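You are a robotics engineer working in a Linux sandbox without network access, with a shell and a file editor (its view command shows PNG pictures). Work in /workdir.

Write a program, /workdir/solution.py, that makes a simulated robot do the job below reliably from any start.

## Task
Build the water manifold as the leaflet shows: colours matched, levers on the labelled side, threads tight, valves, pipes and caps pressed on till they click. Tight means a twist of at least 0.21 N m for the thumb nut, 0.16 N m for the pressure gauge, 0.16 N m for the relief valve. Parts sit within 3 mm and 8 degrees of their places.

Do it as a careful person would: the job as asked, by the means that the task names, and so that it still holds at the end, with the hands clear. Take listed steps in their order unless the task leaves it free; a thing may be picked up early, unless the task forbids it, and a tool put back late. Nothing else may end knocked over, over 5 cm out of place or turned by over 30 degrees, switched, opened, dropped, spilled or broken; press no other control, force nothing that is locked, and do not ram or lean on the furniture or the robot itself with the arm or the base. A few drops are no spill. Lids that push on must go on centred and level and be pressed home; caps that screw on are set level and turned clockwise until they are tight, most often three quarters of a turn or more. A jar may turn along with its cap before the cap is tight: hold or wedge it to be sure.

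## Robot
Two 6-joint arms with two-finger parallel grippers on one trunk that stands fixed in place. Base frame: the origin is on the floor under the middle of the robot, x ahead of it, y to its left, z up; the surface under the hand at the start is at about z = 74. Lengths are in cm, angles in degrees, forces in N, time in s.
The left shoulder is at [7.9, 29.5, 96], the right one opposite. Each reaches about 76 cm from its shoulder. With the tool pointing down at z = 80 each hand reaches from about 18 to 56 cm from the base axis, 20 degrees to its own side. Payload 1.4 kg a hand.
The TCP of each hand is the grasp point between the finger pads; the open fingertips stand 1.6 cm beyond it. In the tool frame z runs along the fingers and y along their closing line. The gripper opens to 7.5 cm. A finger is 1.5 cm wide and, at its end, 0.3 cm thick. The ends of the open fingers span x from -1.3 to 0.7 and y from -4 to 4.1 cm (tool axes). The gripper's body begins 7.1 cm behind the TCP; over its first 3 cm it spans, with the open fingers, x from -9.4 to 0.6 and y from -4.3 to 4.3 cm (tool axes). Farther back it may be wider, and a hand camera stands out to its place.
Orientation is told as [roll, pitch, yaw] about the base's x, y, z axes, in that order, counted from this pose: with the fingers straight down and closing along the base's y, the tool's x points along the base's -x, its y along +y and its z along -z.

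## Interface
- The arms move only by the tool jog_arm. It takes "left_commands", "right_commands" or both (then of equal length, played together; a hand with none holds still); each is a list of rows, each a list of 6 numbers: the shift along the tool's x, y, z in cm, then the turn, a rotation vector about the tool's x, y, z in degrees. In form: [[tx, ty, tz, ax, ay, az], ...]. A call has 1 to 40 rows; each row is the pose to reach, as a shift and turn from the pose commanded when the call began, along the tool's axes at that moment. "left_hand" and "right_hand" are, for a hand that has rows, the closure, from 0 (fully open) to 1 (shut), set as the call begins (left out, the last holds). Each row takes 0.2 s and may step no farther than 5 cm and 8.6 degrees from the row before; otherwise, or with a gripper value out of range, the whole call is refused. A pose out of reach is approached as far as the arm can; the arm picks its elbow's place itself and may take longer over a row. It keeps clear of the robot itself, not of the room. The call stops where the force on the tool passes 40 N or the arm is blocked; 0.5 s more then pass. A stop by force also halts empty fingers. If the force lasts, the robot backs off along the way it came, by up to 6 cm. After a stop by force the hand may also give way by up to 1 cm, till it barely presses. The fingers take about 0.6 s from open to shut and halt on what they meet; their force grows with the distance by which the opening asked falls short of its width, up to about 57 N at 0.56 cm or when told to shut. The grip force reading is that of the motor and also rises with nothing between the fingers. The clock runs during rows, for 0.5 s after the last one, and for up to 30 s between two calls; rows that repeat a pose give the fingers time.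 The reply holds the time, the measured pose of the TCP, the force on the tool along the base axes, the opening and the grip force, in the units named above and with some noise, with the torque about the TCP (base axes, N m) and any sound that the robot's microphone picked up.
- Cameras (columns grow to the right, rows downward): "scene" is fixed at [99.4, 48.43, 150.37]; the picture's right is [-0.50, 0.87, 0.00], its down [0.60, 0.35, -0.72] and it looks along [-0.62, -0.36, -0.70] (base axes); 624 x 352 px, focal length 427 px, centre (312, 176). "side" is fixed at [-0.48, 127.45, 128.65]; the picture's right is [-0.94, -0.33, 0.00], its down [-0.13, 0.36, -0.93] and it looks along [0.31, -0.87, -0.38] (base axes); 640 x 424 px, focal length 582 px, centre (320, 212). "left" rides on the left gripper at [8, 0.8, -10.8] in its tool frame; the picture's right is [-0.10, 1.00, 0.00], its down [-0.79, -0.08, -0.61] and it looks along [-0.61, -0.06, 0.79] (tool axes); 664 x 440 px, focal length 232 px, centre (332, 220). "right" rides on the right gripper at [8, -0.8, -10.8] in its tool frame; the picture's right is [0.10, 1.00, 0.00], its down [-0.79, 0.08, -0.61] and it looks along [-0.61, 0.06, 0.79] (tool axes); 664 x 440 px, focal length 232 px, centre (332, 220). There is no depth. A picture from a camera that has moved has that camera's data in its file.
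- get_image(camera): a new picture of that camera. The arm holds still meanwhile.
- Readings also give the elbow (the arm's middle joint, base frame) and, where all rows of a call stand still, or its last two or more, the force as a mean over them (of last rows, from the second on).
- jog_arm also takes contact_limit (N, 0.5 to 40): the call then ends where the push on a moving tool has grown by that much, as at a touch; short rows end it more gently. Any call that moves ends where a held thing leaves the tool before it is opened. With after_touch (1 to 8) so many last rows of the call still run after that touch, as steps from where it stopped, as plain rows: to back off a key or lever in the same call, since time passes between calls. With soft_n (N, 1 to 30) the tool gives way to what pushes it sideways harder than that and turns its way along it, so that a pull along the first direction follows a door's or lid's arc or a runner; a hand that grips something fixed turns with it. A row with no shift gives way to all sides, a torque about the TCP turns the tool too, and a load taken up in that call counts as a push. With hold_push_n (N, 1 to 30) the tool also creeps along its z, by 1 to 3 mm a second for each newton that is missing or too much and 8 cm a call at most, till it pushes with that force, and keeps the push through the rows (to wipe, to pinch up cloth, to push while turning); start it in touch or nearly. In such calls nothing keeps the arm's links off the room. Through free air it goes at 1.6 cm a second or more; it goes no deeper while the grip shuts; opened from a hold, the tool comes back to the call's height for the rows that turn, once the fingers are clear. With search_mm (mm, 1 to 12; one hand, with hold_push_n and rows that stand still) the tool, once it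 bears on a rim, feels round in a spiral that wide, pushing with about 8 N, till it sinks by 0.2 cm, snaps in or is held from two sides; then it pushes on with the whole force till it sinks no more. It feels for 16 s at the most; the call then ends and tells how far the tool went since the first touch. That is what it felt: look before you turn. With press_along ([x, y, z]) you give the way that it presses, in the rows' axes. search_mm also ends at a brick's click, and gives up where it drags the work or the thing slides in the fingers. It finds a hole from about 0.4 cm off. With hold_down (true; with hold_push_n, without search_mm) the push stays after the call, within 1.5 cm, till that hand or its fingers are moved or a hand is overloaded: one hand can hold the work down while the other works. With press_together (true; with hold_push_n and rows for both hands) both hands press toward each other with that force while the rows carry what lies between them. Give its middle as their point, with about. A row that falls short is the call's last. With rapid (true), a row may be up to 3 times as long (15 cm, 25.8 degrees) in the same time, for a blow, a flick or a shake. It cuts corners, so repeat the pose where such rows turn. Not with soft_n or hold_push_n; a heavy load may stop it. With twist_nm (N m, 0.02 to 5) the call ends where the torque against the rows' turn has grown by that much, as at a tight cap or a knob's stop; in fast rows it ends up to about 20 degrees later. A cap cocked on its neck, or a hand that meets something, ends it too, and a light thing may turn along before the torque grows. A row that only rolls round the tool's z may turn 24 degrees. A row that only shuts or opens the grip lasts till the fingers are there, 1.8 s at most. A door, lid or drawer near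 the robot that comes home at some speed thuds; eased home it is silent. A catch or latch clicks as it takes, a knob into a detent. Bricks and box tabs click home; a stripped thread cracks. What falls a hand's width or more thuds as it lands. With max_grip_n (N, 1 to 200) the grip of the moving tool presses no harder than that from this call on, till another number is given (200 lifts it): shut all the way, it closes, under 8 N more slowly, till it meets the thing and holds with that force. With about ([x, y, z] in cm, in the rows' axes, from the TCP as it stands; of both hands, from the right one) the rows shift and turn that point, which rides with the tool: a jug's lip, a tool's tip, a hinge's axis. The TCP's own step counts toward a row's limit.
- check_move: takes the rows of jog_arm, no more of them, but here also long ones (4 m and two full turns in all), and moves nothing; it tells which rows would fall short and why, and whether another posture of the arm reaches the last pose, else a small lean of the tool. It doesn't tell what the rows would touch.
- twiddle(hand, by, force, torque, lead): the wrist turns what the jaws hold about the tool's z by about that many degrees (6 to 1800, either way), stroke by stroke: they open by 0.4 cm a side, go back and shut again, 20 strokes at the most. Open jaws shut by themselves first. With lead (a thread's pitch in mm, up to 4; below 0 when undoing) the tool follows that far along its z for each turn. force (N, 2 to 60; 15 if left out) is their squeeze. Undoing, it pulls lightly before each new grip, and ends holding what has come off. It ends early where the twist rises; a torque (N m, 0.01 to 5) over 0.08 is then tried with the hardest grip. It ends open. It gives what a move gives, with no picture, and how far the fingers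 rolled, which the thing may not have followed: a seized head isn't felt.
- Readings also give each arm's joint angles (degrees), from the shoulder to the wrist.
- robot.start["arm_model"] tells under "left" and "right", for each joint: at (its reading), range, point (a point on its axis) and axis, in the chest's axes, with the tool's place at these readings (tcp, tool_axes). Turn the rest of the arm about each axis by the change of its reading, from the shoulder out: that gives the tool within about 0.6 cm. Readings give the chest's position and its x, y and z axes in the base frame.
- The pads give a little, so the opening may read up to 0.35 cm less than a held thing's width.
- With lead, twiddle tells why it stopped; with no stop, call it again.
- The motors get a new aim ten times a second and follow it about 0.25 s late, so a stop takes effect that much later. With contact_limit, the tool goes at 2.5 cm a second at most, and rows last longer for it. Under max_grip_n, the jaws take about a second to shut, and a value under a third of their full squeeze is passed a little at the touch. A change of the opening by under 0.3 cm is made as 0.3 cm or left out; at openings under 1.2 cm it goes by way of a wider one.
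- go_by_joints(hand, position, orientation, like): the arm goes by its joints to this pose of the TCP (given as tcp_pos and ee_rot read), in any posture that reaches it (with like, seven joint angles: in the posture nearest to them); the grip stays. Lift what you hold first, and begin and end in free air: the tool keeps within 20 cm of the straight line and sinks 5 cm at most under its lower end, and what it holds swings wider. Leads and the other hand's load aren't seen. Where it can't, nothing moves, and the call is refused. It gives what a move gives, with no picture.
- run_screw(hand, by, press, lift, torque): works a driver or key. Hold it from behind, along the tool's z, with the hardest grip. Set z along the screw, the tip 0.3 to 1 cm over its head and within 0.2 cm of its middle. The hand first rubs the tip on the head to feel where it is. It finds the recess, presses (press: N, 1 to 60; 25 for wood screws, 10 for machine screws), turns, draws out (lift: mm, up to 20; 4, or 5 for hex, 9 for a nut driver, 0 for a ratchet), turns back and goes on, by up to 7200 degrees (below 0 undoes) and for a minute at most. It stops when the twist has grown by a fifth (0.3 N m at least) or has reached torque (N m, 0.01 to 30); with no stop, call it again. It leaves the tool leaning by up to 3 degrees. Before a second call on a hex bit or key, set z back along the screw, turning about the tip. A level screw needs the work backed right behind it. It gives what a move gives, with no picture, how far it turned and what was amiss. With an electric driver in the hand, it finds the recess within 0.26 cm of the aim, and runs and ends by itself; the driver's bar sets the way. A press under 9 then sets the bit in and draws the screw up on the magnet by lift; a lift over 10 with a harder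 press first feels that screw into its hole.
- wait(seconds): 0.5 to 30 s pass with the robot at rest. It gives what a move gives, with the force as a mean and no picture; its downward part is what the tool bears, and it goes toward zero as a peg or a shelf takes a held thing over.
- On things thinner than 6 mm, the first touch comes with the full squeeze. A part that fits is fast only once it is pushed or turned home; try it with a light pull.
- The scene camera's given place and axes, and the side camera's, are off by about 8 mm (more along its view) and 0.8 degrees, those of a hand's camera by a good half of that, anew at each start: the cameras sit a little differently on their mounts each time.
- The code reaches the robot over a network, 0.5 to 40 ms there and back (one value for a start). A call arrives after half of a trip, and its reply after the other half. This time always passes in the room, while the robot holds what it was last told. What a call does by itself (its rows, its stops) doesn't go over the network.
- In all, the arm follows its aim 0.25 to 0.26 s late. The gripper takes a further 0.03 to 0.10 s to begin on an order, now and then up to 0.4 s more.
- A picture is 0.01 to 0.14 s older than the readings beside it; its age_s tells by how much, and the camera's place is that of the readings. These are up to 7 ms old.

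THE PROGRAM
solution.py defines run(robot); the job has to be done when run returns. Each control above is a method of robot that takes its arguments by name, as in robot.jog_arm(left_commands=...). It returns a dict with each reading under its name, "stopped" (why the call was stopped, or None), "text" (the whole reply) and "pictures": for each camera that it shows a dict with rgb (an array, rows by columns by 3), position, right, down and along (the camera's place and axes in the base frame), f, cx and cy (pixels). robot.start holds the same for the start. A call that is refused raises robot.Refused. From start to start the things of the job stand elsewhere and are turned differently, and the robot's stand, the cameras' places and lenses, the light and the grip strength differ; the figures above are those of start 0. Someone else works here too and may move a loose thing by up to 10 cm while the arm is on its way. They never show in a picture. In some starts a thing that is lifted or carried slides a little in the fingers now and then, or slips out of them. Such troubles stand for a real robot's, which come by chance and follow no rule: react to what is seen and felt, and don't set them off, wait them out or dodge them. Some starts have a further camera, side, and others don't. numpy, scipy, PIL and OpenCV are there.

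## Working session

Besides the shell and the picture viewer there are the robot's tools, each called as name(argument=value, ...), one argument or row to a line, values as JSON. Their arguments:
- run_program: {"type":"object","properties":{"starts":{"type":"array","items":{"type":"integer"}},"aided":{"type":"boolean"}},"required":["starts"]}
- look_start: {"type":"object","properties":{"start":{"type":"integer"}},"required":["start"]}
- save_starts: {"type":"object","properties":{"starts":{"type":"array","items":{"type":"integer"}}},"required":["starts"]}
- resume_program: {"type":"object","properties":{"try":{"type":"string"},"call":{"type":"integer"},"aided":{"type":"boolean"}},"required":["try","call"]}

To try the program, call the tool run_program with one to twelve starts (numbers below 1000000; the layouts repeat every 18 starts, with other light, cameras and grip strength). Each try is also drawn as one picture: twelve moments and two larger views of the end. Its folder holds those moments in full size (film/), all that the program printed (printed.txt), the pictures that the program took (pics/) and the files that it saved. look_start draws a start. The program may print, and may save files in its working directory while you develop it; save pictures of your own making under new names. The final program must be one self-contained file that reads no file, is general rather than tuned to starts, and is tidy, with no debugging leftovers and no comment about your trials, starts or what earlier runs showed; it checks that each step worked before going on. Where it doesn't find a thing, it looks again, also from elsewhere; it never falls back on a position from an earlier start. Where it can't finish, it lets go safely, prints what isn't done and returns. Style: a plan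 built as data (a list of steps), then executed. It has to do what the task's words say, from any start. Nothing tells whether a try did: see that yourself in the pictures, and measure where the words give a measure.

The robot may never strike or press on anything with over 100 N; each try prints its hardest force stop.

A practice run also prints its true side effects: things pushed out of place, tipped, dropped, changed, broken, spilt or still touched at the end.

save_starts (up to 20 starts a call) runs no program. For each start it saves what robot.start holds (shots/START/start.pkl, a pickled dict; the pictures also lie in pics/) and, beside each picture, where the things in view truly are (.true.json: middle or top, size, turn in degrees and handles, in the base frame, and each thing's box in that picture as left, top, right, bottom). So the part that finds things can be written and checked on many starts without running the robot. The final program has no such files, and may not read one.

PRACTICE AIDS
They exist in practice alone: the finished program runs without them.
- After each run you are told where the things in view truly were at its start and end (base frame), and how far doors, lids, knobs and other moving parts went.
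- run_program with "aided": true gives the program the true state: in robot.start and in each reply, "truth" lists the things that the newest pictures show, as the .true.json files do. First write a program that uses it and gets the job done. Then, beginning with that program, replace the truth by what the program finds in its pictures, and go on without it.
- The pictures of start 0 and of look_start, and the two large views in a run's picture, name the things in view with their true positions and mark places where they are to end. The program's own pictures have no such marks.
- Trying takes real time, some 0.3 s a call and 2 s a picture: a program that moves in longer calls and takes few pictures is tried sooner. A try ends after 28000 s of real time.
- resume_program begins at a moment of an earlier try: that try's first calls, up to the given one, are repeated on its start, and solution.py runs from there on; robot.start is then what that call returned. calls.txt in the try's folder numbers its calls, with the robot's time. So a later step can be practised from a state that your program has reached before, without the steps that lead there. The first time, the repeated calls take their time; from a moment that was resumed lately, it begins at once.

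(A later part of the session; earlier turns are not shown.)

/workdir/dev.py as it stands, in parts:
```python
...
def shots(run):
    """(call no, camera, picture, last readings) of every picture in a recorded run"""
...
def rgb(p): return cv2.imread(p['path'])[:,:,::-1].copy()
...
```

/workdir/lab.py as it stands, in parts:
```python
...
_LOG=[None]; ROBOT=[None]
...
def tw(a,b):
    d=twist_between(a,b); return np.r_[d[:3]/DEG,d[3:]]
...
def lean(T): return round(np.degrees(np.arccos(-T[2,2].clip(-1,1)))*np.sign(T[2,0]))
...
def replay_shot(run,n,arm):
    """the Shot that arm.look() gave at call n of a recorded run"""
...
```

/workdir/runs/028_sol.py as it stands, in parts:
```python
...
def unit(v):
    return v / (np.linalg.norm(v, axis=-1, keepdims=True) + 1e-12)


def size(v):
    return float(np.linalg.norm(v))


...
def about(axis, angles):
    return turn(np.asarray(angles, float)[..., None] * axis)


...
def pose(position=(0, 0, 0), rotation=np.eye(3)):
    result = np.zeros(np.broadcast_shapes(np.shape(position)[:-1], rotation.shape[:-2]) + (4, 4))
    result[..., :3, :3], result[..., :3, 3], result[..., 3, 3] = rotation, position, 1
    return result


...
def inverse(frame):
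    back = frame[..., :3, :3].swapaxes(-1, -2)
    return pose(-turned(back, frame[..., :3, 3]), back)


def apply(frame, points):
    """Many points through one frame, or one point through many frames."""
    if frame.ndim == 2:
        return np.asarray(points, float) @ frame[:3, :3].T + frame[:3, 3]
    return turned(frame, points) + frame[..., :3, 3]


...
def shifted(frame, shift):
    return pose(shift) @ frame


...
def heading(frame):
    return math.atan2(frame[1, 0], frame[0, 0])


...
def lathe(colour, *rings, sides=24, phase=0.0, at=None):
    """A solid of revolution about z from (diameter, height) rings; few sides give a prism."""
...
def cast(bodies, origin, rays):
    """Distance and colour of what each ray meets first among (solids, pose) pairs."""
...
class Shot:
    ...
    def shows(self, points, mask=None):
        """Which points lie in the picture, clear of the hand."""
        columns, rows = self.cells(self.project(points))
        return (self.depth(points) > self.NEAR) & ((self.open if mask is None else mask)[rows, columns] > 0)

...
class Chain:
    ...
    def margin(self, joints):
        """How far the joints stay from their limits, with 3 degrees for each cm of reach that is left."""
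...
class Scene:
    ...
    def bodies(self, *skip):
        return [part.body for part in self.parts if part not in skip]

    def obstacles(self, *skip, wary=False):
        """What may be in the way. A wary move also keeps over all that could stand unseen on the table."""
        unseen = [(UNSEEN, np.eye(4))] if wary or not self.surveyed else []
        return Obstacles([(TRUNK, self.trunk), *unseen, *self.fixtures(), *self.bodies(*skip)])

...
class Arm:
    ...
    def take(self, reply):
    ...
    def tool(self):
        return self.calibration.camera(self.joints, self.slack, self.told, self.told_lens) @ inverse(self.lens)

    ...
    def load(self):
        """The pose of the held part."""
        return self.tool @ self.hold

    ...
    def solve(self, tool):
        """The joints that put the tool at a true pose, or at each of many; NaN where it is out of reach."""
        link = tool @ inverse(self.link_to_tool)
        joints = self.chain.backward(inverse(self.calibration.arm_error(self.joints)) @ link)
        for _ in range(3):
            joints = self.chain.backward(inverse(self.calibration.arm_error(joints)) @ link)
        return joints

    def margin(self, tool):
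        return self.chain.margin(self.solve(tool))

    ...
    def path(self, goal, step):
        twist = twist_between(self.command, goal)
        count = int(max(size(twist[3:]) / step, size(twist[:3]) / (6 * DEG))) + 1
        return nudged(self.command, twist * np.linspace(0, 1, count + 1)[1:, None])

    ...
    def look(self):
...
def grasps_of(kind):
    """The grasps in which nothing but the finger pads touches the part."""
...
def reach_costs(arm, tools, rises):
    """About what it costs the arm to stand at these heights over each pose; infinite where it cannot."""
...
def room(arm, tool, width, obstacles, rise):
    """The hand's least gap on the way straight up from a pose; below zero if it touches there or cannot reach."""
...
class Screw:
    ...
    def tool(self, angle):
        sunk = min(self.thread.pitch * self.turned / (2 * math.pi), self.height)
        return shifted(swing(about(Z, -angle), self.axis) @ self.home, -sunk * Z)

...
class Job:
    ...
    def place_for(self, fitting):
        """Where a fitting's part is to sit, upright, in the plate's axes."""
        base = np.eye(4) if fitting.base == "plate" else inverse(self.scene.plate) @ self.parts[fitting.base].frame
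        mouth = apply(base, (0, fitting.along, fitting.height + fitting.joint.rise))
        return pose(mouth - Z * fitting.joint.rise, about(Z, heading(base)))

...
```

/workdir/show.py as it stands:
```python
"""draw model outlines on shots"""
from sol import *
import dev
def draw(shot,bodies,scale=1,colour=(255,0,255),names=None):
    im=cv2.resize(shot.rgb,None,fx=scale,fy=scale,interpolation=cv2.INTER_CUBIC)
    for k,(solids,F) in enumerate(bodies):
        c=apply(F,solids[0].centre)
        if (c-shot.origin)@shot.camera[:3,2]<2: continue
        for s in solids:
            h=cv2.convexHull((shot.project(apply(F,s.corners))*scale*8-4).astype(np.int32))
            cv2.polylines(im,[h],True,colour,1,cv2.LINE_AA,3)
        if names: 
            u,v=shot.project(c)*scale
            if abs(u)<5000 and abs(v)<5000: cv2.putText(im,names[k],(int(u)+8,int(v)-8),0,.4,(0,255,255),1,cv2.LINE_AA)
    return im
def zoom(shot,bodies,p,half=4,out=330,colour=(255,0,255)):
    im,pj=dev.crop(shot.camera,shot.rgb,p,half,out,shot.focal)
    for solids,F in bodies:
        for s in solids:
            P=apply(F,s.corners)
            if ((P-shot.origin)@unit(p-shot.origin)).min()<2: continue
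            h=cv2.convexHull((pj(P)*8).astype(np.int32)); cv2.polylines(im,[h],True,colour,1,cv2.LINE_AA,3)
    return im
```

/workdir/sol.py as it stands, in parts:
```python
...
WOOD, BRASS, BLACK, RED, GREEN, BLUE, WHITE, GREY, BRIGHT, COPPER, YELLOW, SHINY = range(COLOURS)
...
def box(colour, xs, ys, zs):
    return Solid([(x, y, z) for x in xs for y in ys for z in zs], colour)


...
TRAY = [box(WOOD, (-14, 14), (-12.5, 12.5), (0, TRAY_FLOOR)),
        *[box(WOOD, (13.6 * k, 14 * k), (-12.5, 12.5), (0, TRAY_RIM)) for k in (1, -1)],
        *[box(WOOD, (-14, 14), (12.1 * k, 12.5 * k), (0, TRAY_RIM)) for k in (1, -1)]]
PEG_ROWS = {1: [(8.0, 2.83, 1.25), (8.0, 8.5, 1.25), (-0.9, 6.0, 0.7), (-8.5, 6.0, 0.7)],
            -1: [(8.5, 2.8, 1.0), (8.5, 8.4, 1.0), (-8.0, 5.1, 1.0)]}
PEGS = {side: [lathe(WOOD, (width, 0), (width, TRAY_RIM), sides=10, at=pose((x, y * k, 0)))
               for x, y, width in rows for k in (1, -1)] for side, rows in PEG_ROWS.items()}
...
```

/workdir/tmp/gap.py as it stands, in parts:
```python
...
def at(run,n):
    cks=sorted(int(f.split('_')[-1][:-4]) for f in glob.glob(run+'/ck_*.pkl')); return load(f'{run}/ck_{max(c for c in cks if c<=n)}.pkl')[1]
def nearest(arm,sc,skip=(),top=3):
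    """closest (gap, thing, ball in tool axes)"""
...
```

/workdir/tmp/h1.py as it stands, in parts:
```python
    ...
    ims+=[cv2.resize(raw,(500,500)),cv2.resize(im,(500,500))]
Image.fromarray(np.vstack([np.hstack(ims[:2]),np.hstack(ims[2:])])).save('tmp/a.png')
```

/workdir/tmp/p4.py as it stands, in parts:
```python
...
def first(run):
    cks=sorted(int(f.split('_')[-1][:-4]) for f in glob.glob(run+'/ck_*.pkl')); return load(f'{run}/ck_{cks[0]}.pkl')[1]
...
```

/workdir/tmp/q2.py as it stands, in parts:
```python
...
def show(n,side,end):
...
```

```bash
cd /workdir && grep -n -A6 "== bar" runs/028_start51/dbg.txt | cut -c1-150 | head -12; cat > tmp/bar.py <<'E'
import sys; sys.path.insert(0,'tmp')
from gap import *
lab._LOG[0]=sys.stdout
for run,n in (('runs/028_start51',232),('runs/028_start47',225)):
  job=at(run,n); sc=job.scene; p=[p for p in sc.parts if p.kind is BAR][0]; f=PLAN[1][0]; goal=sc.plate@job.place_for(f)
  print(run,p.centre,heading(p.frame)/DEG,goal[:3,3],heading(goal)/DEG)
  ob=sc.obstacles(p)
  for arm in job.arms:
    for g in grasps_of(BAR):
        a,b=p.frame@g.frame,goal@g.frame
        ca,cb=reach_costs(arm,a[None],[0,5])[0],reach_costs(arm,b[None],[0,4])[0]
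        if np.isfinite(ca) or np.isfinite(cb): print('  ',arm.side,lean(a),round(heading(a@pose(rotation=TOOL_DOWN))/DEG),round(ca,2),round(cb,2),round(room(arm,a,6.8,ob,5),2),round(room(arm,b,6.5,ob,4),2),(arm.margin(shifted(b,[0*Z,4*Z]))/DEG).round(1),(arm.solve(b)/DEG).round())
E
./py tmp/bar.py | cut -c1-150
```

```text
83:[227] checkpoint == bar real 276 cpu 22 sim 292.5 rss 207
84-[227]   plan failed: start [15  6] goal [2 2] stops 1 checked 14
85-[227]  carry manifold bar [29.56 -1.04 76.18] 1.0 r w5.97 0>0 SHOVE stop[29.  2.]u
86-[231]   track manifold bar 0.6 0.71 [ 0.12 -0.19 -0.01  0.07 -0.02 -0.03]
87-[235]   track manifold bar 0.56 0.69 [ 0.01 -0.17 -0.02  0.02  0.03 -0.  ]
88-[237]   down [-0.07 -0.24  0.07 -0.03 -0.05  0.01] open 7.5 F[ 3.  2. -1.]
89-[238] TROUBLE bar the manifold bar had to be pushed into the open first 
90:[238] checkpoint == bar real 293 cpu 23 sim 313.7 rss 207
91-[259]   found manifold bar [29.32  0.28 76.16] 1.0 0.56 0.76
92-[259] survey 5 missing [] trays {1: array([ 0.  , -4.5 , 32.75]), -1: array([  0.  ,  -6.25, -32.5 ])}
93-[259]   plan failed: start [15  6] goal [2 2] stops 1 checked 14
94-[259]  carry manifold bar [29.32  0.28 76.16] 1.0 r w5.97 0>0 SHOVE stop[29.  4.]u
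runs/028_start51 [29.56 -1.04 76.18] 6.281307375870667 [45.48 -0.84 77.  ] -1.3361790485694074
   left -15 6 0.16 0.37 -1.0 1.0 [12.8  9.7] [39. 55. 61. 52. 99. 37.]
   left -10 6 0.12 0.79 -1.0 1.0 [7.7 4.6] [38. 60. 50. 61. 96. 36.]
   left -5 6 0.09 inf 1.0 -1.0 [  2.5 -57.3] [37. 69. 34. 73. 93. 35.]
   left 0 6 0.08 inf 1.0 -1.0 [-57.3 -57.3] [nan nan nan nan nan nan]
   left 5 6 0.09 inf 1.0 -1.0 [-57.3 -57.3] [nan nan nan nan nan nan]
   left 10 6 0.11 inf 1.0 -1.0 [-57.3 -57.3] [nan nan nan nan nan nan]
   left 15 6 0.16 inf 1.0 -1.0 [-57.3 -57.3] [nan nan nan nan nan nan]
   left 20 6 0.26 inf 1.0 -1.0 [-57.3 -57.3] [nan nan nan nan nan nan]
   left 25 6 0.46 inf 1.0 -1.0 [-57.3 -57.3] [nan nan nan nan nan nan]
   left 30 6 1.0 inf 1.0 -1.0 [-57.3 -57.3] [nan nan nan nan nan nan]
   left 0 -174 1.21 inf 1.0 -1.0 [-21.4 -21.4] [  42.   51.   69.   59.   90. -139.]
   left 5 -174 0.91 inf 1.0 -1.0 [-20.2 -20.3] [  43.   47.   77.   51.   94. -138.]
   left 10 -174 0.73 inf 1.0 -1.0 [-19.3 -19.3] [  44.   44.   83.   44.   97. -137.]
   left 15 -174 0.63 inf 1.0 -1.0 [-18.5 -18.5] [  46.   42.   89.   37.  101. -137.]
   left 20 -174 0.6 inf 0.65 -1.0 [-18. -18.] [  47.   41.   95.   30.  105. -136.]
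   left 25 -174 0.6 inf -1.0 -1.0 [-17.7 -17.8] [  48.   39.   99.   23.  109. -136.]
   left 30 -174 0.64 inf -1.0 -1.0 [-17.8 -17.8] [  49.   39.  104.   16.  113. -136.]
   right -15 6 0.11 0.32 -1.0 1.0 [13.7 10.6] [35. 54. 62. 54. 97. 35.]
   right -10 6 0.07 0.69 -1.0 1.0 [8.3 5.4] [34. 60. 51. 64. 94. 35.]
   right -5 6 0.05 inf 1.0 -1.0 [  3.  -57.3] [33. 68. 36. 75. 91. 34.]
   right 0 6 0.04 inf 1.0 -1.0 [-57.3 -57.3] [nan nan nan nan nan nan]
   right 5 6 0.05 inf 1.0 -1.0 [-57.3 -57.3] [nan nan nan nan nan nan]
   right 10 6 0.1 inf 1.0 -1.0 [-57.3 -57.3] [nan nan nan nan nan nan]
   right 15 6 0.22 inf 1.0 -1.0 [-57.3 -57.3] [nan nan nan nan nan nan]
   right 20 6 0.56 inf 1.0 -1.0 [-57.3 -57.3] [nan nan nan nan nan nan]
runs/028_start47 [37.96  4.05 76.33] -0.9065586822693346 [51.29  4.71 77.  ] 0.29207500036262884
   left -15 -1 0.12 0.67 1.0 1.0 [9.3 6.5] [30. 59. 54. 55. 97. 31.]
   left -10 -1 0.08 inf 1.0 -1.0 [3.8 1.1] [29. 66. 39. 66. 95. 31.]
   left -5 -1 0.06 inf 1.0 -1.0 [-57.3 -57.3] [nan nan nan nan nan nan]
   left 0 -1 0.06 inf 1.0 -1.0 [-57.3 -57.3] [nan nan nan nan nan nan]
   left 5 -1 0.1 inf 1.0 -1.0 [-57.3 -57.3] [nan nan nan nan nan nan]
   left 10 -1 0.2 inf 1.0 -1.0 [-57.3 -57.3] [nan nan nan nan nan nan]
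   left 15 -1 0.54 inf 1.0 -1.0 [-57.3 -57.3] [nan nan nan nan nan nan]
   right -15 -1 0.15 inf 1.0 -1.0 [-57.3 -57.3] [nan nan nan nan nan nan]
   right -10 -1 0.12 inf 1.0 -1.0 [-57.3 -57.3] [nan nan nan nan nan nan]
   right -5 -1 0.14 inf 1.0 -1.0 [-57.3 -57.3] [nan nan nan nan nan nan]
   right 0 -1 0.23 inf 1.0 -1.0 [-57.3 -57.3] [nan nan nan nan nan nan]
   right 5 -1 0.46 inf 1.0 -1.0 [-57.3 -57.3] [nan nan nan nan nan nan]
   right 10 -1 1.0 inf 1.0 -1.0 [-57.3 -57.3] [nan nan nan nan nan nan]
```

```bash
cd /workdir && cat tmp/sc2.py; ./py tmp/sc2.py | cut -c1-170 | head -50; ls runs/029_start45; grep -n "check_move" -r tmp/*.py | head
```

```text
from lab import *
D,ch=pickle.load(open('tmp/sc.pkl','rb'))
print(ch['left'].points, ch['left'].axes, ch['left'].limits/DEG)
for side,cl,P,row,short,deg in D:
    w=7.5*(1-cl); B=hand_balls(w); W=placed(P,B)
    d=TRUNK[0].distance(W[:,:3])-W[:,3]
    if d.min()<-0.1: continue
    q=ch[side].backward(P); foot=ch[side].points[0]
    r=np.linalg.norm((W[:,:3]-foot)[:,:2],axis=1)-W[:,3]; r[W[:,2]+W[:,3]<85.9]=99; k=r.argmin()
    e=Rotation.from_matrix(P[:3,:3]@TOOL_DOWN).as_euler('xyz',degrees=True)
    print(side[0],cl,row,P[:3,3].round(1),e.round(),'q',(q/DEG).round(),'short',short,'beam %.1f'%d.min(),B[d.argmin(),:3].round(1),'col %.1f'%r[k],B[k,:3].round(1),'z %.0f'%W[k,2])
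[[  6.    29.99  91.9 ]
 [  7.4   28.56  95.99]
 [ 13.64  22.23 120.85]
 [ 31.33   4.27 119.82]
 [ 34.13   1.44 112.44]
 [ 31.38   4.25 108.89]] [[ 0.    0.   -1.  ]
 [ 0.71  0.7   0.  ]
 [ 0.71  0.7   0.  ]
 [ 0.71  0.7   0.  ]
 [ 0.7  -0.71  0.  ]
 [-0.01  0.    1.  ]] [[-148.  173.]
 [ -88.  118.]
 [   2.  175.]
 [ -88.   88.]
 [   2.  178.]
 [-118.  118.]]
l 0.0 20 [12. 45. 83.] [-4. 19. 71.] q [-72.  17. 129.  53.  86.  -1.] short 1.1 beam 0.2 [ 0.6 -3.8  1.6] col 8.8 [  8.7   0.  -11.6] z 97
r 0.0 14 [ 18.  -45.9  86. ] [  6. -19. -62.] q [-57. -19. 148.  31.  86.   4.] short 0.9 beam 3.5 [ 0.6  3.8 -3.8] col 4.9 [  8.7   0.  -11.6] z 94
l 0.0 18 [14.  36.4 89. ] [-8. -4. -6.] q [-37. -27. 145.  64.  81. -43.] short 0.3 beam 0.9 [0.6 3.8 1.6] col 6.0 [ 0.6 -6.8 -6.4] z 96
r 0.0 17 [ 15.  -16.3  89. ] [  4. -16.  69.] q [ 53. -26. 145.  48.  82. -16.] short 0.4 beam 1.6 [0.6 3.8 1.6] col 3.3 [  8.7   0.  -11.6] z 98
l 0.0 14 [18.  50.9 78. ] [ -2.  38. -54.] q [-26.  29. 143.  18. 127. -76.] short 0.3 beam 0.2 [-1.7 -6.3 -6.1] col 17.6 [ 0.7 -4.8 -9. ] z 86
r 0.0 11 [ 21.  -47.8  78. ] [-5.  8. 50.] q [-33.  11. 148.  17.  99. -83.] short 0.3 beam -0.1 [-0.5  6.5 -6.3] col 17.3 [ 0.7  4.8 -9. ] z 87
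r 0.0 12 [ 20.  -20.7  83. ] [-4. -5. 20.] q [ 35.  -7. 147.  36.  95.  15.] short 1.1 beam 0.5 [ 0.6  5.6 -3.8] col 5.1 [  8.7   0.  -11.6] z 94
l 0.0 13 [19.  33.3 80. ] [-1. 12. 11.] q [-14.  11. 144.  38.  89.  -3.] short 0.3 beam 1.0 [0.6 3.8 1.6] col 4.5 [  8.7   0.  -11.6] z 93
r 0.0 13 [ 19.  -40.8  86. ] [  5.  -4. -47.] q [-45. -10. 142.  45.  85.   1.] short 0.8 beam 0.4 [ 0.6 -3.8  1.6] col 4.4 [  8.7   0.  -11.6] z 97
l 0.0 15 [17.  27.3 89. ] [ -1. -13.  33.] q [ 11. -40. 150.  60.  98.  43.] short 0.7 beam 1.3 [0.6 3.8 1.6] col 5.6 [ 0.7  4.8 -9. ] z 98
r 0.0 15 [ 17.  -49.6  83. ] [-2. 37. 38.] q [-27.  19. 138.  38. 125. -61.] short 0.7 beam -0.0 [-1.7  5.8 -4.8] col 14.9 [ 0.6  6.8 -6.4] z 88
l 0.0 19 [13.  39.3 89. ] [-4. 23. 92.] q [-74.  -0. 135.  67.  80.  17.] short 0.4 beam 1.1 [-0.7  3.8  1.6] col 5.7 [  8.7   0.  -11.6] z 103
l 0.0 17 [15.  26.3 89. ] [ -1.  26. -90.] q [ 58.  -6. 142.  67. 103. -29.] short 0.8 beam 1.4 [-0.7 -3.8  1.6] col 5.6 [ 0.5 -4.1  1. ] z 88
l 0.0 16 [16. 14. 89.] [ -2. -17. -61.] q [ 56. -23. 143.  43.  87.  -4.] short 1.0 beam 1.5 [ 0.6 -3.8  1.6] col 4.2 [  8.7   0.  -11.6] z 98
l 0.0 20 [12.  41.6 89. ] [  7.  29. -47.] q [ -7. -23. 154.  60. 117. -53.] short 0.6 beam 0.9 [-0.7 -3.8  1.6] col 4.9 [-0.5 -6.5 -6.3] z 93
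r 0.0 16 [ 16.  -42.8  89. ] [-6. 41. 86.] q [  8. -33. 165.  51. 131. -79.] short 0.6 beam 0.2 [-9.4  5.  -5.2] col 4.7 [-9.4  4.8 -9. ] z 89
l 0.0 13 [19. 41. 83.] [ -5. -23. -16.] q [-50. -14. 152.  37.  67. -66.] short 0.5 beam -0.0 [ 0.6 -3.8 -2.5] col 9.8 [ 0.6 -6.8 -6.4] z 89
r 0.0 18 [ 14.  -47.1  86. ] [  1.  27. -36.] q [-54.  23. 117.  66.  98. -16.] short 1.1 beam 0.7 [0.5 4.1 1. ] col 13.8 [  8.7   0.  -11.6] z 100
l 0.0 14 [18.  46.4 86. ] [ -0.  11. -18.] q [-36.   3. 133.  51.  99. -54.] short 0.6 beam 0.1 [ 0.5 -4.2  0.6] col 14.1 [ 0.6 -6.8 -6.4] z 92
r 0.0 13 [ 19.  -22.4  83. ] [-6. 30. 21.] q [ 30.  26. 124.  60.  92.   8.] short 0.5 beam -0.0 [0.6 3.8 1.6] col 10.5 [  8.7   0.  -11.6] z 97
r 0.0 13 [ 19.  -27.1  83. ] [-5. 12.  9.] q [ 15.   4. 141.  47.  93.   6.] short 0.7 beam 1.1 [0.6 3.8 1.6] col 4.5 [  8.7   0.  -11.6] z 96
r 0.0 9 [ 23.  -47.4  78. ] [ 5. 30. 96.] q [ -17.   16.  160.   -3.  120. -113.] short 0.4 beam 0.2 [-2.9  6.2 -6.4] col 14.1 [ -4.4   0.  -17. ] z 90
r 0.0 18 [ 14.  -28.9  89. ] [ 8. 34.  3.] q [ -2.   8. 135.  72.  84.  -4.] short 0.5 beam 0.9 [-0.7 -3.8  1.6] col 4.4 [  8.7   0.  -11.6] z 103
l 0.0 13 [19.  31.1 78. ] [-6.  3. 16.] q [-14.   4. 155.  24.  84.   2.] short 0.6 beam 0.0 [ 0.6  6.8 -6.4] col 1.9 [  8.7   0.  -11.6] z 90
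r 0.0 15 [ 17.  -35.8  89. ] [-5. 28. 70.] q [ 23. -15. 149.  62. 114. -45.] short 0.6 beam 1.1 [-0.7  3.8  1.6] col 4.8 [ 0.6  6.8 -6.4] z 94
l 0.0 11 [21. 41. 83.] [ -6. -19.  51.] q [-41. -19. 156.  23.  88.  10.] short 0.9 beam 0.1 [ 0.6  3.8 -3.8] col 4.0 [  8.7   0.  -11.6] z 91
r 0.0 14 [ 18.  -11.2  86. ] [ 1. 22.  9.] q [ 42.  20. 117.  61.  77.  32.] short 0.4 beam -0.0 [0.6 3.8 1.6] col 16.9 [  8.7   0.  -11.6] z 100
l 0.0 15 [17. 44. 83.] [  2. -14.  50.] q [-51. -15. 153.  28.  92.  -0.] short 1.4 beam 2.0 [ 0.6  3.8 -5.2] col 3.5 [  8.7   0.  -11.6] z 92
l 0.0 18 [14.  39.6 89. ] [ -1.  -9. -21.] q [-44. -31. 146.  62.  81. -65.] short 1.1 beam 1.3 [0.6 3.8 1.6] col 5.5 [ 0.6 -6.8 -6.4] z 95
r 0.0 15 [ 17.  -27.3  89. ] [ -8.   3. -61.] q [ -3. -21. 143.  66.  92.  59.] short 0.7 beam 2.0 [-0.7 -3.8  1.6] col 5.4 [ 0.6 -6.8 -6.4] z 96
l 0.0 9 [23.  18.6 89. ] [  4. -22. -39.] q [ 37. -24. 144.  37.  94.  -1.] short 0.6 beam 3.4 [ 0.5 -4.5 -0.9] col 5.0 [  8.7   0.  -11.6] z 96
r 0.0 18 [ 14.  -21.2  89. ] [  8.  18. -34.] q [  7. -21. 148.  61.  72.  40.] short 1.2 beam 0.9 [-0.7 -3.8  1.6] col 4.8 [ 0.6 -6.8 -6.4] z 94
r 0.0 18 [ 14.  -32.6  89. ] [  2.  32. -21.] q [-22.   5. 135.  71.  88.  -0.] short 0.5 beam 1.2 [-0.7 -3.8  1.6] col 4.1 [  8.7   0.  -11.6] z 103
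l 0.0 16 [16.  22.3 89. ] [ -0.  10. -33.] q [ 36.  -9. 136.  62.  89.   3.] short 0.7 beam 1.4 [-0.7 -3.8  1.6] col 3.0 [  8.7   0.  -11.6] z 102
calls.txt
film
film.png
pics
printed.txt
saved.pkl
solution.py
```

```bash
cd /workdir && cat > tmp/hu.py <<'E'
import sys; sys.path.insert(0,'tmp')
from gap import *
def brief(run,side,ns,skip):
    run='runs/'+run; job=at(run,ns[0]); arm=job.arms[side=='r']; L={x[0]:x for x in rec.load(run)}; lab._LOG[0]=open('/dev/null','w'); arm.held=None
    for n in ns:
        r=L[n][3]
        if arm.side+'_tcp_pos' not in r: continue
        arm.take(r); sk=[p for p in job.scene.parts if skip in p.kind.name and size(p.centre-arm.tool[:3,3])<4]
        print(' ',n,arm.tool[:3,3],'lean',lean(arm.tool),'w',arm.width,nearest(arm,job.scene,sk,1),r[arm.side+'_ft_force'])
for a in [('028_start44','l',[1262,1265,1269],'green'),('028_start44','l',[1283,1286,1288],'green'),('028_start44','r',[1464,1467,1469],'green'),('028_start50','r',[1467,1470,1472],'pipe'),('028_start50','l',[1616,1619,1621],'cap')]:
    print(a[0]); brief(*a)
E
./py tmp/hu.py | cut -c1-170; W=150 ./lg 028_start44 1255 1390 "grep -v -E rivals|step|sink" | head -40
```

```text
028_start44
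  1262 [40.21 34.78 76.79] lean -16 w 6.11 [(0.22, 'tray5', [-0.7, -3.1, 1.6])] [-2.8, 0.1, 1.5]
  1265 [40.01 34.83 76.67] lean -15 w 6.11 [(0.13, 'tray5', [-0.7, -3.1, 1.6])] [2.0, -0.5, -0.3]
  1269 [39.21 34.85 76.57] lean -14 w 6.11 [(0.23, 'tray5', [-1.0, -3.3, 1.4])] [-3.7, -1.2, 1.9]
028_start44
  1283 [40.06 35.26 77.23] lean 15 w 4.7 [(0.4, 'tray5', [-1.0, -2.6, 1.4])] [-6.0, -1.0, 4.5]
  1286 [40.1  35.31 77.15] lean 15 w 4.67 [(0.34, 'tray5', [-1.0, -2.6, 1.4])] [-2.8, 0.1, 8.6]
  1288 [40.12 35.33 77.12] lean 15 w 4.67 [(0.31, 'tray5', [-1.0, -2.6, 1.4])] [-1.3, 0.5, 9.5]
028_start44
  1464 [28.39 -4.98 77.21] lean -1 w 4.99 [(1.13, 'relief valve2', [8.7, 0.0, -11.6])] [-4.6, -2.1, 6.6]
  1467 [28.42 -4.92 77.19] lean -2 w 4.99 [(1.12, 'relief valve2', [8.7, 0.0, -11.6])] [-7.0, -2.6, 14.4]
  1469 [28.42 -4.89 77.18] lean -2 w 4.99 [(1.1, 'relief valve2', [8.7, 0.0, -11.6])] [-7.9, -2.2, 15.3]
028_start50
  1467 [ 52.17 -31.22  76.95] lean -22 w 4.88 [(0.39, 'tray1', [0.0, -2.7, 1.4])] [-2.2, -0.8, 3.2]
  1470 [ 52.2  -31.25  76.92] lean -23 w 4.84 [(0.38, 'tray1', [0.0, -2.7, 1.4])] [2.4, 0.4, 7.2]
  1472 [ 52.18 -31.28  76.87] lean -23 w 4.84 [(0.33, 'tray1', [0.0, -2.7, 1.4])] [-4.1, 0.1, 9.4]
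028_start50
  1616 [ 34.5  -16.55  76.77] lean -30 w 5.29 [(0.11, 'tray3', [0.6, 2.6, 1.6])] [0.7, -0.5, 0.5]
  1619 [ 34.55 -16.8   76.22] lean -32 w 5.29 [(0.03, 'tray3', [0.5, 3.0, 1.0])] [2.5, -3.9, 1.1]
  1621 [ 34.51 -16.75  76.18] lean -32 w 5.29 [(-0.01, 'tray3', [0.5, 3.0, 1.0])] [2.7, -4.3, 0.7]
[1255] track green lever valve 0.86 0.82 [0.02 0. 0.02 0.06 0. 0.06]
[1255] rivals [0.61 0.6 0.65 0.91] [0.91 0.89]
[1260] track green lever valve 0.9 0.84 [-0. -0.02 -0.08 -0.01 -0.01 0.01]
[1269] down [0.26 -1.89 0.09 0.66 0.05 0.17] open 6.1 F[-4. -1. 2.]
[1269] TROUBLE valve 4 the fingers do not get down to the green lever valve 
[1271] checkpoint == valve 4 sim 1798.9 rss 212
[1271] carry green lever valve [40. 34.1 75.8] 0.0 l w3.49 15>15 stop[29. 16.]
[1274] track green lever valve 0.79 0.81 [0.01 0.01 0.03 -0.12 0.12 -0.03]
[1274] rivals [0.49 0.49 0.54 0.81] [0.81 0.75]
[1281] track green lever valve 0.86 0.78 [-0.02 -0.01 0.4 0.02 -0.03 0.03]
[1289] TROUBLE valve 4 the left hand is held up by something 
[1291] checkpoint == valve 4 sim 1819.9 rss 212
[1291] carry green lever valve [39.88 34.2 75.8 ] 0.0 l w5.0 -2>-2 stop[39. 29.]
[1294] track green lever valve 0.71 0.81 [0.04 0.04 -0.91 0.16 -0.06 -0.02]
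[1294] rivals [0.42 0.42 0.48 0.82] [0.82 0.75]
[1299] track green lever valve 0.71 0.76 [0.08 0.08 -0.13 0.01 -0.01 -0.02]
[1308] down [0.02 0.3 -0.18 -0.11 0.09 0.05] open 7.5 F[-2. -0. 1.]
[1309] shut 4.99 5.0 [0.02 0.29 -0.17 -0.18 0.09 -0.01]
[1313] held 129 0.76 [0.47 1.08 -0.47 -0.12 -0. -0.06] | other 122 [0.41 1.4 -0.47 -0.14 -0. -0.02] 4.99
[1316] held 115 0.68 [-0.03 0.25 -0.09 0.01 -0. 0. ] | other 117 [-0.08 -0.2 0. -0.02 0. 0.06] 4.99
[1320] step [0. 0.] [0.04 -0.14 0.46 0.07 -0.04 0.7 ] push -0.26 F[-0. 0. -1.] T(-3.7 30.9 0.3 t89 y-124)
[1321] step [0. 0.] [0.05 -0.56 0.53 0.2 -0.04 0.65] push -0.03 F[0. 0. 0.] T(-3.6 30.9 0.2 t89 y-125)
[1322] step [0. 0.] [0.05 -0.43 0.46 -0.05 -0.05 0.24] push -0.14 F[0. 1. -0.] T(-3.8 30.9 -0.2 t89 y-125)
[1323] step [0. 0.] [0.05 -0.43 0.43 -0.05 -0.05 0.23] push 0.29 F[-2. 0. 2.] T(-3.8 30.9 -0.2 t89 y-125)
[1324] step [0. 0.] [-0.02 -0.36 0.25 -0.04 -0.07 0.21] push 0.57 F[-4. -0. 4.] T(-3.8 30.9 -0.2 t89 y-125)
[1325] sink [-0.01 -0.36 0.24 -0.04 -0.03 0.23] push 0.52 F[-0. 0. 4.] T(-3.8 30.9 -0.2 t89 y-125)
[1328] carry green lever valve [36.84 31.07 75.57] 0.0 l w3.49 -45>45 stop[29. 9.]u
[1331] track green lever valve 0.35 0.7 [-0.01 -0.02 1.53 -0.14 0.01 0.15]
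[1331] rivals [0.3 0.3 0.31 0.55] [0.52 0.55]
[1336] track green lever valve 0.41 0.57 [0.06 0.07 -0.42 -0.04 0.04 0.05]
[1343] down [0.03 -0.25 -0.05 -0.01 -0.07 0.05] open 6.1 F[-0. -1. 1.]
[1344] shut 3.46 3.49 [0.09 -0.17 -0. -0.06 -0.05 0.01]
[1348] held 57 0.63 [0.79 0.38 -0.85 0.01 0.02 -0.02] | other 65 [2.44 9.48 -2.35 0.48 -0.03 0.68] 3.46
[1351] held 51 0.55 [-0.22 -0.58 0.25 0.02 0.01 -0.09] | other 19 [-1.48 15.01 2. 0.48 -0.01 0.79] 3.46
[1355] step [0. 0.] [-0.32 -0.12 0.59 -0.05 -0.07 0.59] push -0.29 F[0. -0. -1.] T(-11.4 9.4 0.3 t0 y-128)
[1356] step [0. 0.] [-0.48 -0.19 0.63 -0.04 -0.1 0.46] push -0.12 F[0. 1. 0.] T(-11.4 9.4 0.1 t1 y-128)
[1357] step [0. 0.] [-0.53 -0.32 0.28 0.05 -0.1 0.35] push 0.18 F[1. -2. 0.] T(-11.4 9.4 0.0 t1 y-128)
[1358] step [0. 0.] [-0.41 -0.31 0.33 0.04 -0.08 0.32] push 0.27 F[-0. -0. 2.] T(-11.3 9.4 0.0 t1 y-128)
[1359] step [0. 0.] [-0.33 -0.36 0.27 0.06 -0.04 0.29] push 0.54 F[-1. 1. 3.] T(-11.3 9.5 0.0 t1 y-128)
[1360] sink [0.28 -0.32 0.09 0.1 0.04 0.29] push 0.5 F[-2. 4. 3.] T(-11.3 9.5 0.0 t1 y-128)
```

```bash
cd /workdir && cat > tmp/tr.py <<'E'
import sys; sys.path.insert(0,'tmp')
from p4 import *
import json
for run in sorted(glob.glob('runs/02[678]_start*')):
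    try: job=first(run)
    except Exception as e: continue
    sc=job.scene
    if len(sc.trays)<2: print(run,'trays',list(sc.trays)); continue
    a,b=sc.trays[1],sc.trays[-1]; d=a[:3,3]-b[:3,3]; line=math.atan2(-d[0],d[1])
    mid=pose((a[:3,3]+b[:3,3])/2,about(Z,line))
    print(run[-11:],'dist %.2f'%size(d),'yaws',((np.array([heading(a),heading(b),heading(sc.plate),heading(sc.trunk)])-line)/DEG).round(1),'plate',apply(inverse(mid),sc.plate[:3,3])[:2],'leaflet',tw(mid,sc.leaflet[0][1])[2].round(1),apply(inverse(mid),sc.leaflet[0][1][:3,3])[:2])
E
./py tmp/tr.py; python3 - <<'E'
import json,glob
t=json.load(open(glob.glob('/workdir/shots/0/pics/*scene*.true.json')[0]))
print([x['name'] for x in (t if isinstance(t,list) else t.get('things',t))])
E
```

```text
026_start36 dist 65.08 yaws [0.3 0.3 0.3 0.8] plate [ 5.63 -0.03] leaflet 1.3 [18.84  3.81]
026_start37 dist 64.76 yaws [-0. -0. -0. -0.] plate [5.4  0.02] leaflet -7.0 [21.61 -3.93]
026_start39 dist 64.75 yaws [-0.3 -0.3 -0.3 -0.5] plate [ 5.63 -0.1 ] leaflet -4.3 [20.11  2.95]
028_start42 dist 65.01 yaws [0.1 0.1 0.1 1.9] plate [5.5  0.08] leaflet -6.9 [20.54 -2.68]
028_start43 dist 64.75 yaws [0.3 0.3 0.3 0.2] plate [5.37 0.19] leaflet -1.7 [17.95 -6.17]
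028_start44 dist 65.04 yaws [-0.  -0.  -0.   0.4] plate [ 5.38 -0.06] leaflet -16.0 [23.46 -1.94]
028_start45 dist 64.79 yaws [ 0.2  1.7  0.2 -0.5] plate [5.63 0.07] leaflet -2.8 [21.7  -1.87]
028_start46 dist 65.03 yaws [0.3 0.3 0.3 0.7] plate [ 5.26 -0.09] leaflet 0.3 [20.89 -4.11]
028_start47 dist 64.75 yaws [0.1 0.1 0.1 1. ] plate [ 5.62 -0.15] leaflet 2.1 [20.6 -7.2]
028_start48 dist 65.28 yaws [ 0.4  0.4  0.4 -2.4] plate [ 5.51 -0.21] leaflet -3.6 [22.18 -5.7 ]
028_start49 dist 65.05 yaws [-0.  -0.  -0.  -0.5] plate [5.75 0.22] leaflet -1.0 [19.2   1.74]
028_start50 dist 65.03 yaws [ 0.2  0.2  0.2 -0.2] plate [5.51 0.08] leaflet -4.8 [18.21  6.69]
028_start51 dist 65.27 yaws [ 0.2  0.2  0.2 -1.1] plate [5.38 0.02] leaflet -3.8 [21.61 -8.55]
['mounting plate', 'manifold bar', 'spacer sleeve', 'spacer sleeve', 'thumb nut', 'thumb nut', 'blue lever valve', 'blue pipe', 'test cap', 'red lever valve', 'red pipe', 'test cap', 'white lever valve', 'white pipe', 'test cap', 'green lever valve']
```

```bash
cd /workdir && cat > tmp/hu2.py <<'E'
import sys; sys.path.insert(0,'tmp')
from gap import *
import show,cv2,dev
lab._LOG[0]=open('/dev/null','w'); ims=[]
for run,side,n,name in [('028_start44',0,1281,'green lever'),('028_start50',1,1466,'green pipe'),('028_start50',0,1616,'cap')]:
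    run='runs/'+run; job=at(run,n); arm=job.arms[side]; arm.held=None
    ns=[m for m,c,p,l in dev.shots(run) if m<=n]; sh,_=replay_shot(run,ns[-1],arm)
    p=min([p for p in job.scene.parts if name in p.kind.name and not p.mounted],key=lambda p:size(p.centre-arm.tool[:3,3]))
    ims.append(np.vstack([show.zoom(sh,[],p.centre,4.5,330),show.zoom(sh,[p.body]+[(TRAY[1:]+PEGS[k],f) for k,f in job.scene.trays.items()],p.centre,4.5,330)]))
cv2.imwrite('tmp/a.png',np.hstack(ims)[:,:,::-1])
E
./py tmp/hu2.py
```

```text
(no output)
```

View /workdir/tmp/a.png

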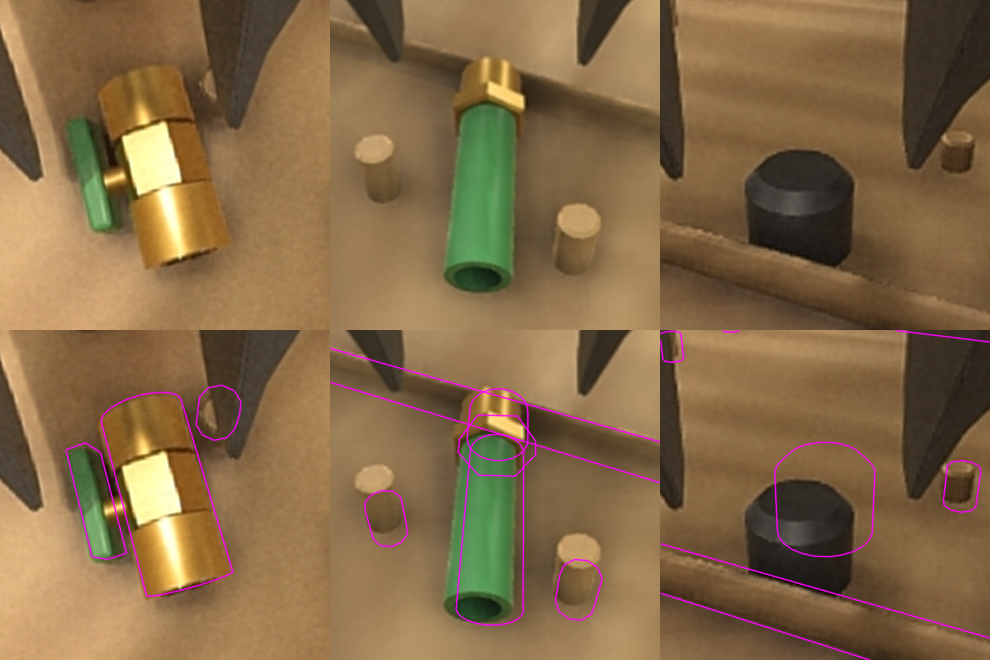

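```bash
cd /workdir && cat > tmp/peg.py <<'E'
import sys; sys.path.insert(0,'tmp')
from gap import *
import show,cv2,dev
lab._LOG[0]=open('/dev/null','w')
from scipy.optimize import minimize
views=[]
for run in ['028_start42','028_start50']:
    run='runs/'+run; job=at(run,130); sc=job.scene; L={x[0]:x for x in rec.load(run)}
    for m,cam,p,last in dev.shots(run):
        if m<125: continue
        arm=job.arms[cam=='right']; arm.held=None
        arm.take(last)
        if abs(arm.tool[1,3]-sc.plate[1,3])<19 or arm.tool[2,3]>90: continue
        pp=dict(p); pp['rgb']=dev.rgb(p)
        class R:
            def wait(s,**k): return last
            def get_image(s,camera): return {'pictures':{camera:pp}}
        arm.robot=R(); sh=arm.look(); sh.shades=None
        views.append((sh,{k:sc.plate@pose((-5.5,32.5*k,0)) for k in (1,-1)},sc))
print(len(views))
rows=[]
for side,rs in PEG_ROWS.items():
    for x,y,w in rs:
        if (x,y) in [(8.0,8.5),(8.5,8.4)]: continue
        c=[]
        for sh,T,sc in views:
            for k in (1,-1):
                P=apply(T[side],(x,y*k,1.0)); d=P-sh.origin
                if sh.shows(P+np.array([[1,1,0],[-1,-1,0],[1,-1,1],[-1,1,1]])).all() and not np.isfinite(cast(sc.bodies(),sh.origin,unit(d)[None])[0][0]): c.append((size(d)*(.3-unit(d)[2]),sh,T[side],k,P))
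        c.sort(key=lambda e:e[0]); ims=[]
        for _,sh,T,k,P in c[:8:2]:
            b=[([lathe(WOOD,(w,.4),(w,1.4),at=pose((x,y*k,0))),lathe(WOOD,(w,1.39),(w,1.4),at=pose((x,y*k,0))),lathe(WOOD,(w,1.99),(w,2.0),at=pose((x,y*k,0)))],T)]
            ims.append(np.hstack([show.zoom(sh,[],P,1.8,120),show.zoom(sh,b,P,1.8,120)]))
        while len(ims)<4: ims.append(np.zeros((120,240,3),np.uint8))
        rows.append(np.hstack(ims)); print(side,x,y,w)
c=[]
for sh,T,sc in views:
    for side in (1,-1):
        for q in [(13.8,y,1) for y in (-6,0,6)]+[(x,12.3*k,1) for x in (-6,0,6) for k in (1,-1)]:
            P=apply(T[side],q); d=P-sh.origin
            if sh.shows(P+np.array([[1,1,0],[-1,-1,0],[1,-1,1],[-1,1,1]])).all(): c.append((size(d)*(.1-unit(d)[2]),sh,T[side],P))
c.sort(key=lambda e:e[0])
for part in (c[:8:2],c[8:24:4]):
    rows.append(np.hstack([np.hstack([show.zoom(sh,[],P,1.8,120),show.zoom(sh,[([box(WOOD,(13.6*k,14*k),(-12.5,12.5),(z-.01,z)) for k in (1,-1) for z in (1.25,)]+[box(WOOD,(-14,14),(12.1*k,12.5*k),(z-.01,z)) for k in (1,-1) for z in (1.25,)],T)],P,1.8,120)]) for _,sh,T,P in part]))
cv2.imwrite('tmp/a.png',np.vstack(rows)[:,:,::-1])
E
./py tmp/peg.py
```

```text
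115
1 8.0 2.83 1.25
1 -0.9 6.0 0.7
1 -8.5 6.0 0.7
-1 8.5 2.8 1.0
-1 -8.0 5.1 1.0
```

View /workdir/tmp/a.png

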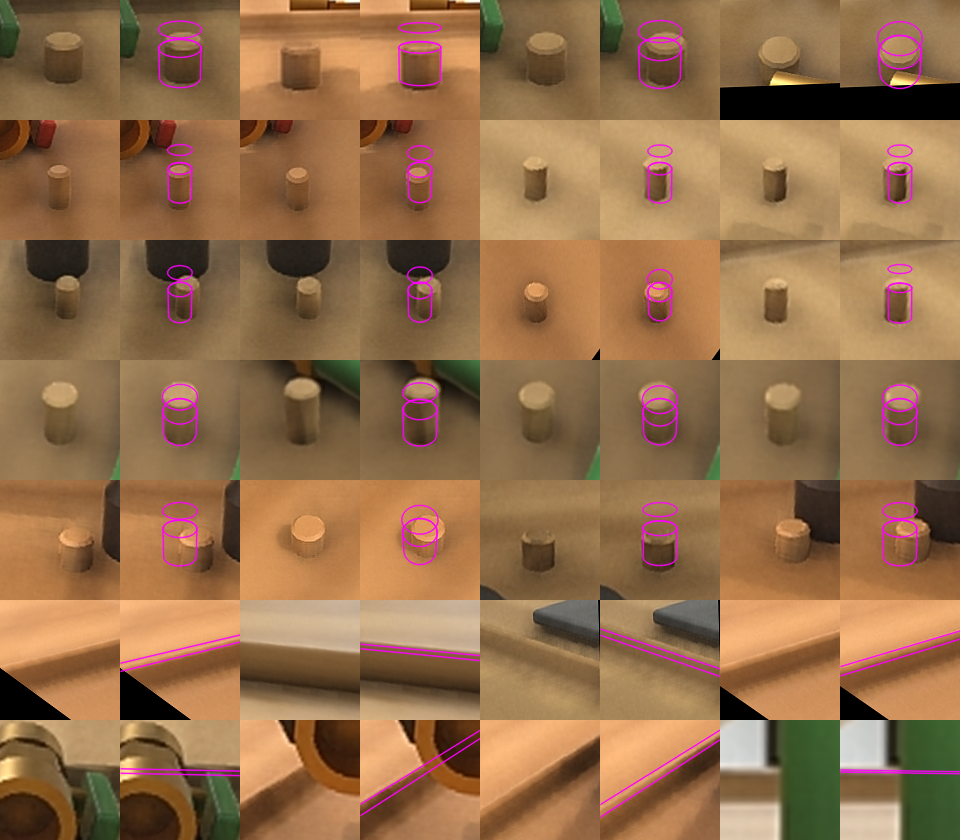

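```bash
cd /workdir && cat > tmp/st2.py <<'E'
import re,glob,sys,numpy as np
for f in sorted(glob.glob('/workdir/runs/'+sys.argv[1]+'/dbg.txt')):
    cur=None; steps=[]; out=[]
    for l in open(f):
        if ' carry ' in l: cur=re.sub(r'\[.*\]|stop.*','',l.split('carry')[1]).split(); final='stop' not in l; steps=[]
        m=re.search(r'step \[(.*?)\] \[(.*?)\]',l)
        if m: steps.append(np.array((m[1]+' '+m[2]).split(),float))
        m=re.search(r' sink \[(.*?)\]',l)
        if m and steps and final:
            s=np.array(m[1].split(),float); n=sum(abs(x[:2]).sum()>0 for x in steps)
            name=' '.join(cur[:-4])
            if any(k in name for k in ('pipe','nut','gauge','relief')): 
                touch=[x for x in steps if abs(x[:2]).sum()==0][-1]
                print(f[-10:-8],name.split()[-1][:6].ljust(6),cur[-3],cur[-2],cur[-1].split('>')[1].rjust(4),'n',n,'in at',steps[-1][5:7],'z0',touch[7])
            steps=[]
E
./py tmp/st2.py '028_start*' | sort -k2,2 -s | cut -c1-80 | grep -v "n 0 "
```

```text
42 gauge  l w4.55  -15 n 13 in at [-0.04 -0.19] z0 1.26
46 gauge  r w4.55    0 n 33 in at [0.21 0.12] z0 1.43
43 nut    l w2.72    0 n 20 in at [-0.15  0.21] z0 1.89
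44 nut    l w2.72   10 n 147 in at [-0.03 -0.03] z0 0.46
44 nut    r w2.72   15 n 20 in at [-0.35 -0.  ] z0 2.03
45 nut    l w2.72  -20 n 13 in at [-0.1  -0.09] z0 1.88
45 nut    r w2.72  -15 n 3 in at [0.09 0.03] z0 2.04
46 nut    r w2.72  -15 n 10 in at [0.1  0.03] z0 2.03
48 nut    l w2.72    5 n 17 in at [-0.02  0.24] z0 1.94
48 nut    r w2.72  -20 n 18 in at [-0.2   0.13] z0 2.08
50 nut    r w2.72  -20 n 24 in at [-0.19 -0.05] z0 2.11
42 pipe   r w1.8  -55 n 2 in at [-0.03 -0.01] z0 1.27
48 pipe   l w1.8  -50 n 81 in at [-0.06  0.62] z0 1.46
48 pipe   l w1.8  -20 n 7 in at [-0.66  0.38] z0 1.74
48 pipe   r w1.8  -20 n 16 in at [-0.09 -0.03] z0 1.66
50 pipe   r w1.8  -40 n 12 in at [-0.33 -0.39] z0 1.47
50 pipe   r w1.8  -55 n 35 in at [0.   0.36] z0 1.42
42 valve  l w2.75  -20 n 9 in at [ 0.16 -0.07] z0 1.34
43 valve  r w2.75  -25 n 7 in at [-0.09  0.02] z0 1.18
44 valve  r w2.75   -5 n 16 in at [0.18 0.24] z0 1.11
50 valve  r w2.75  -15 n 20 in at [-0.04  0.18] z0 1.12
```

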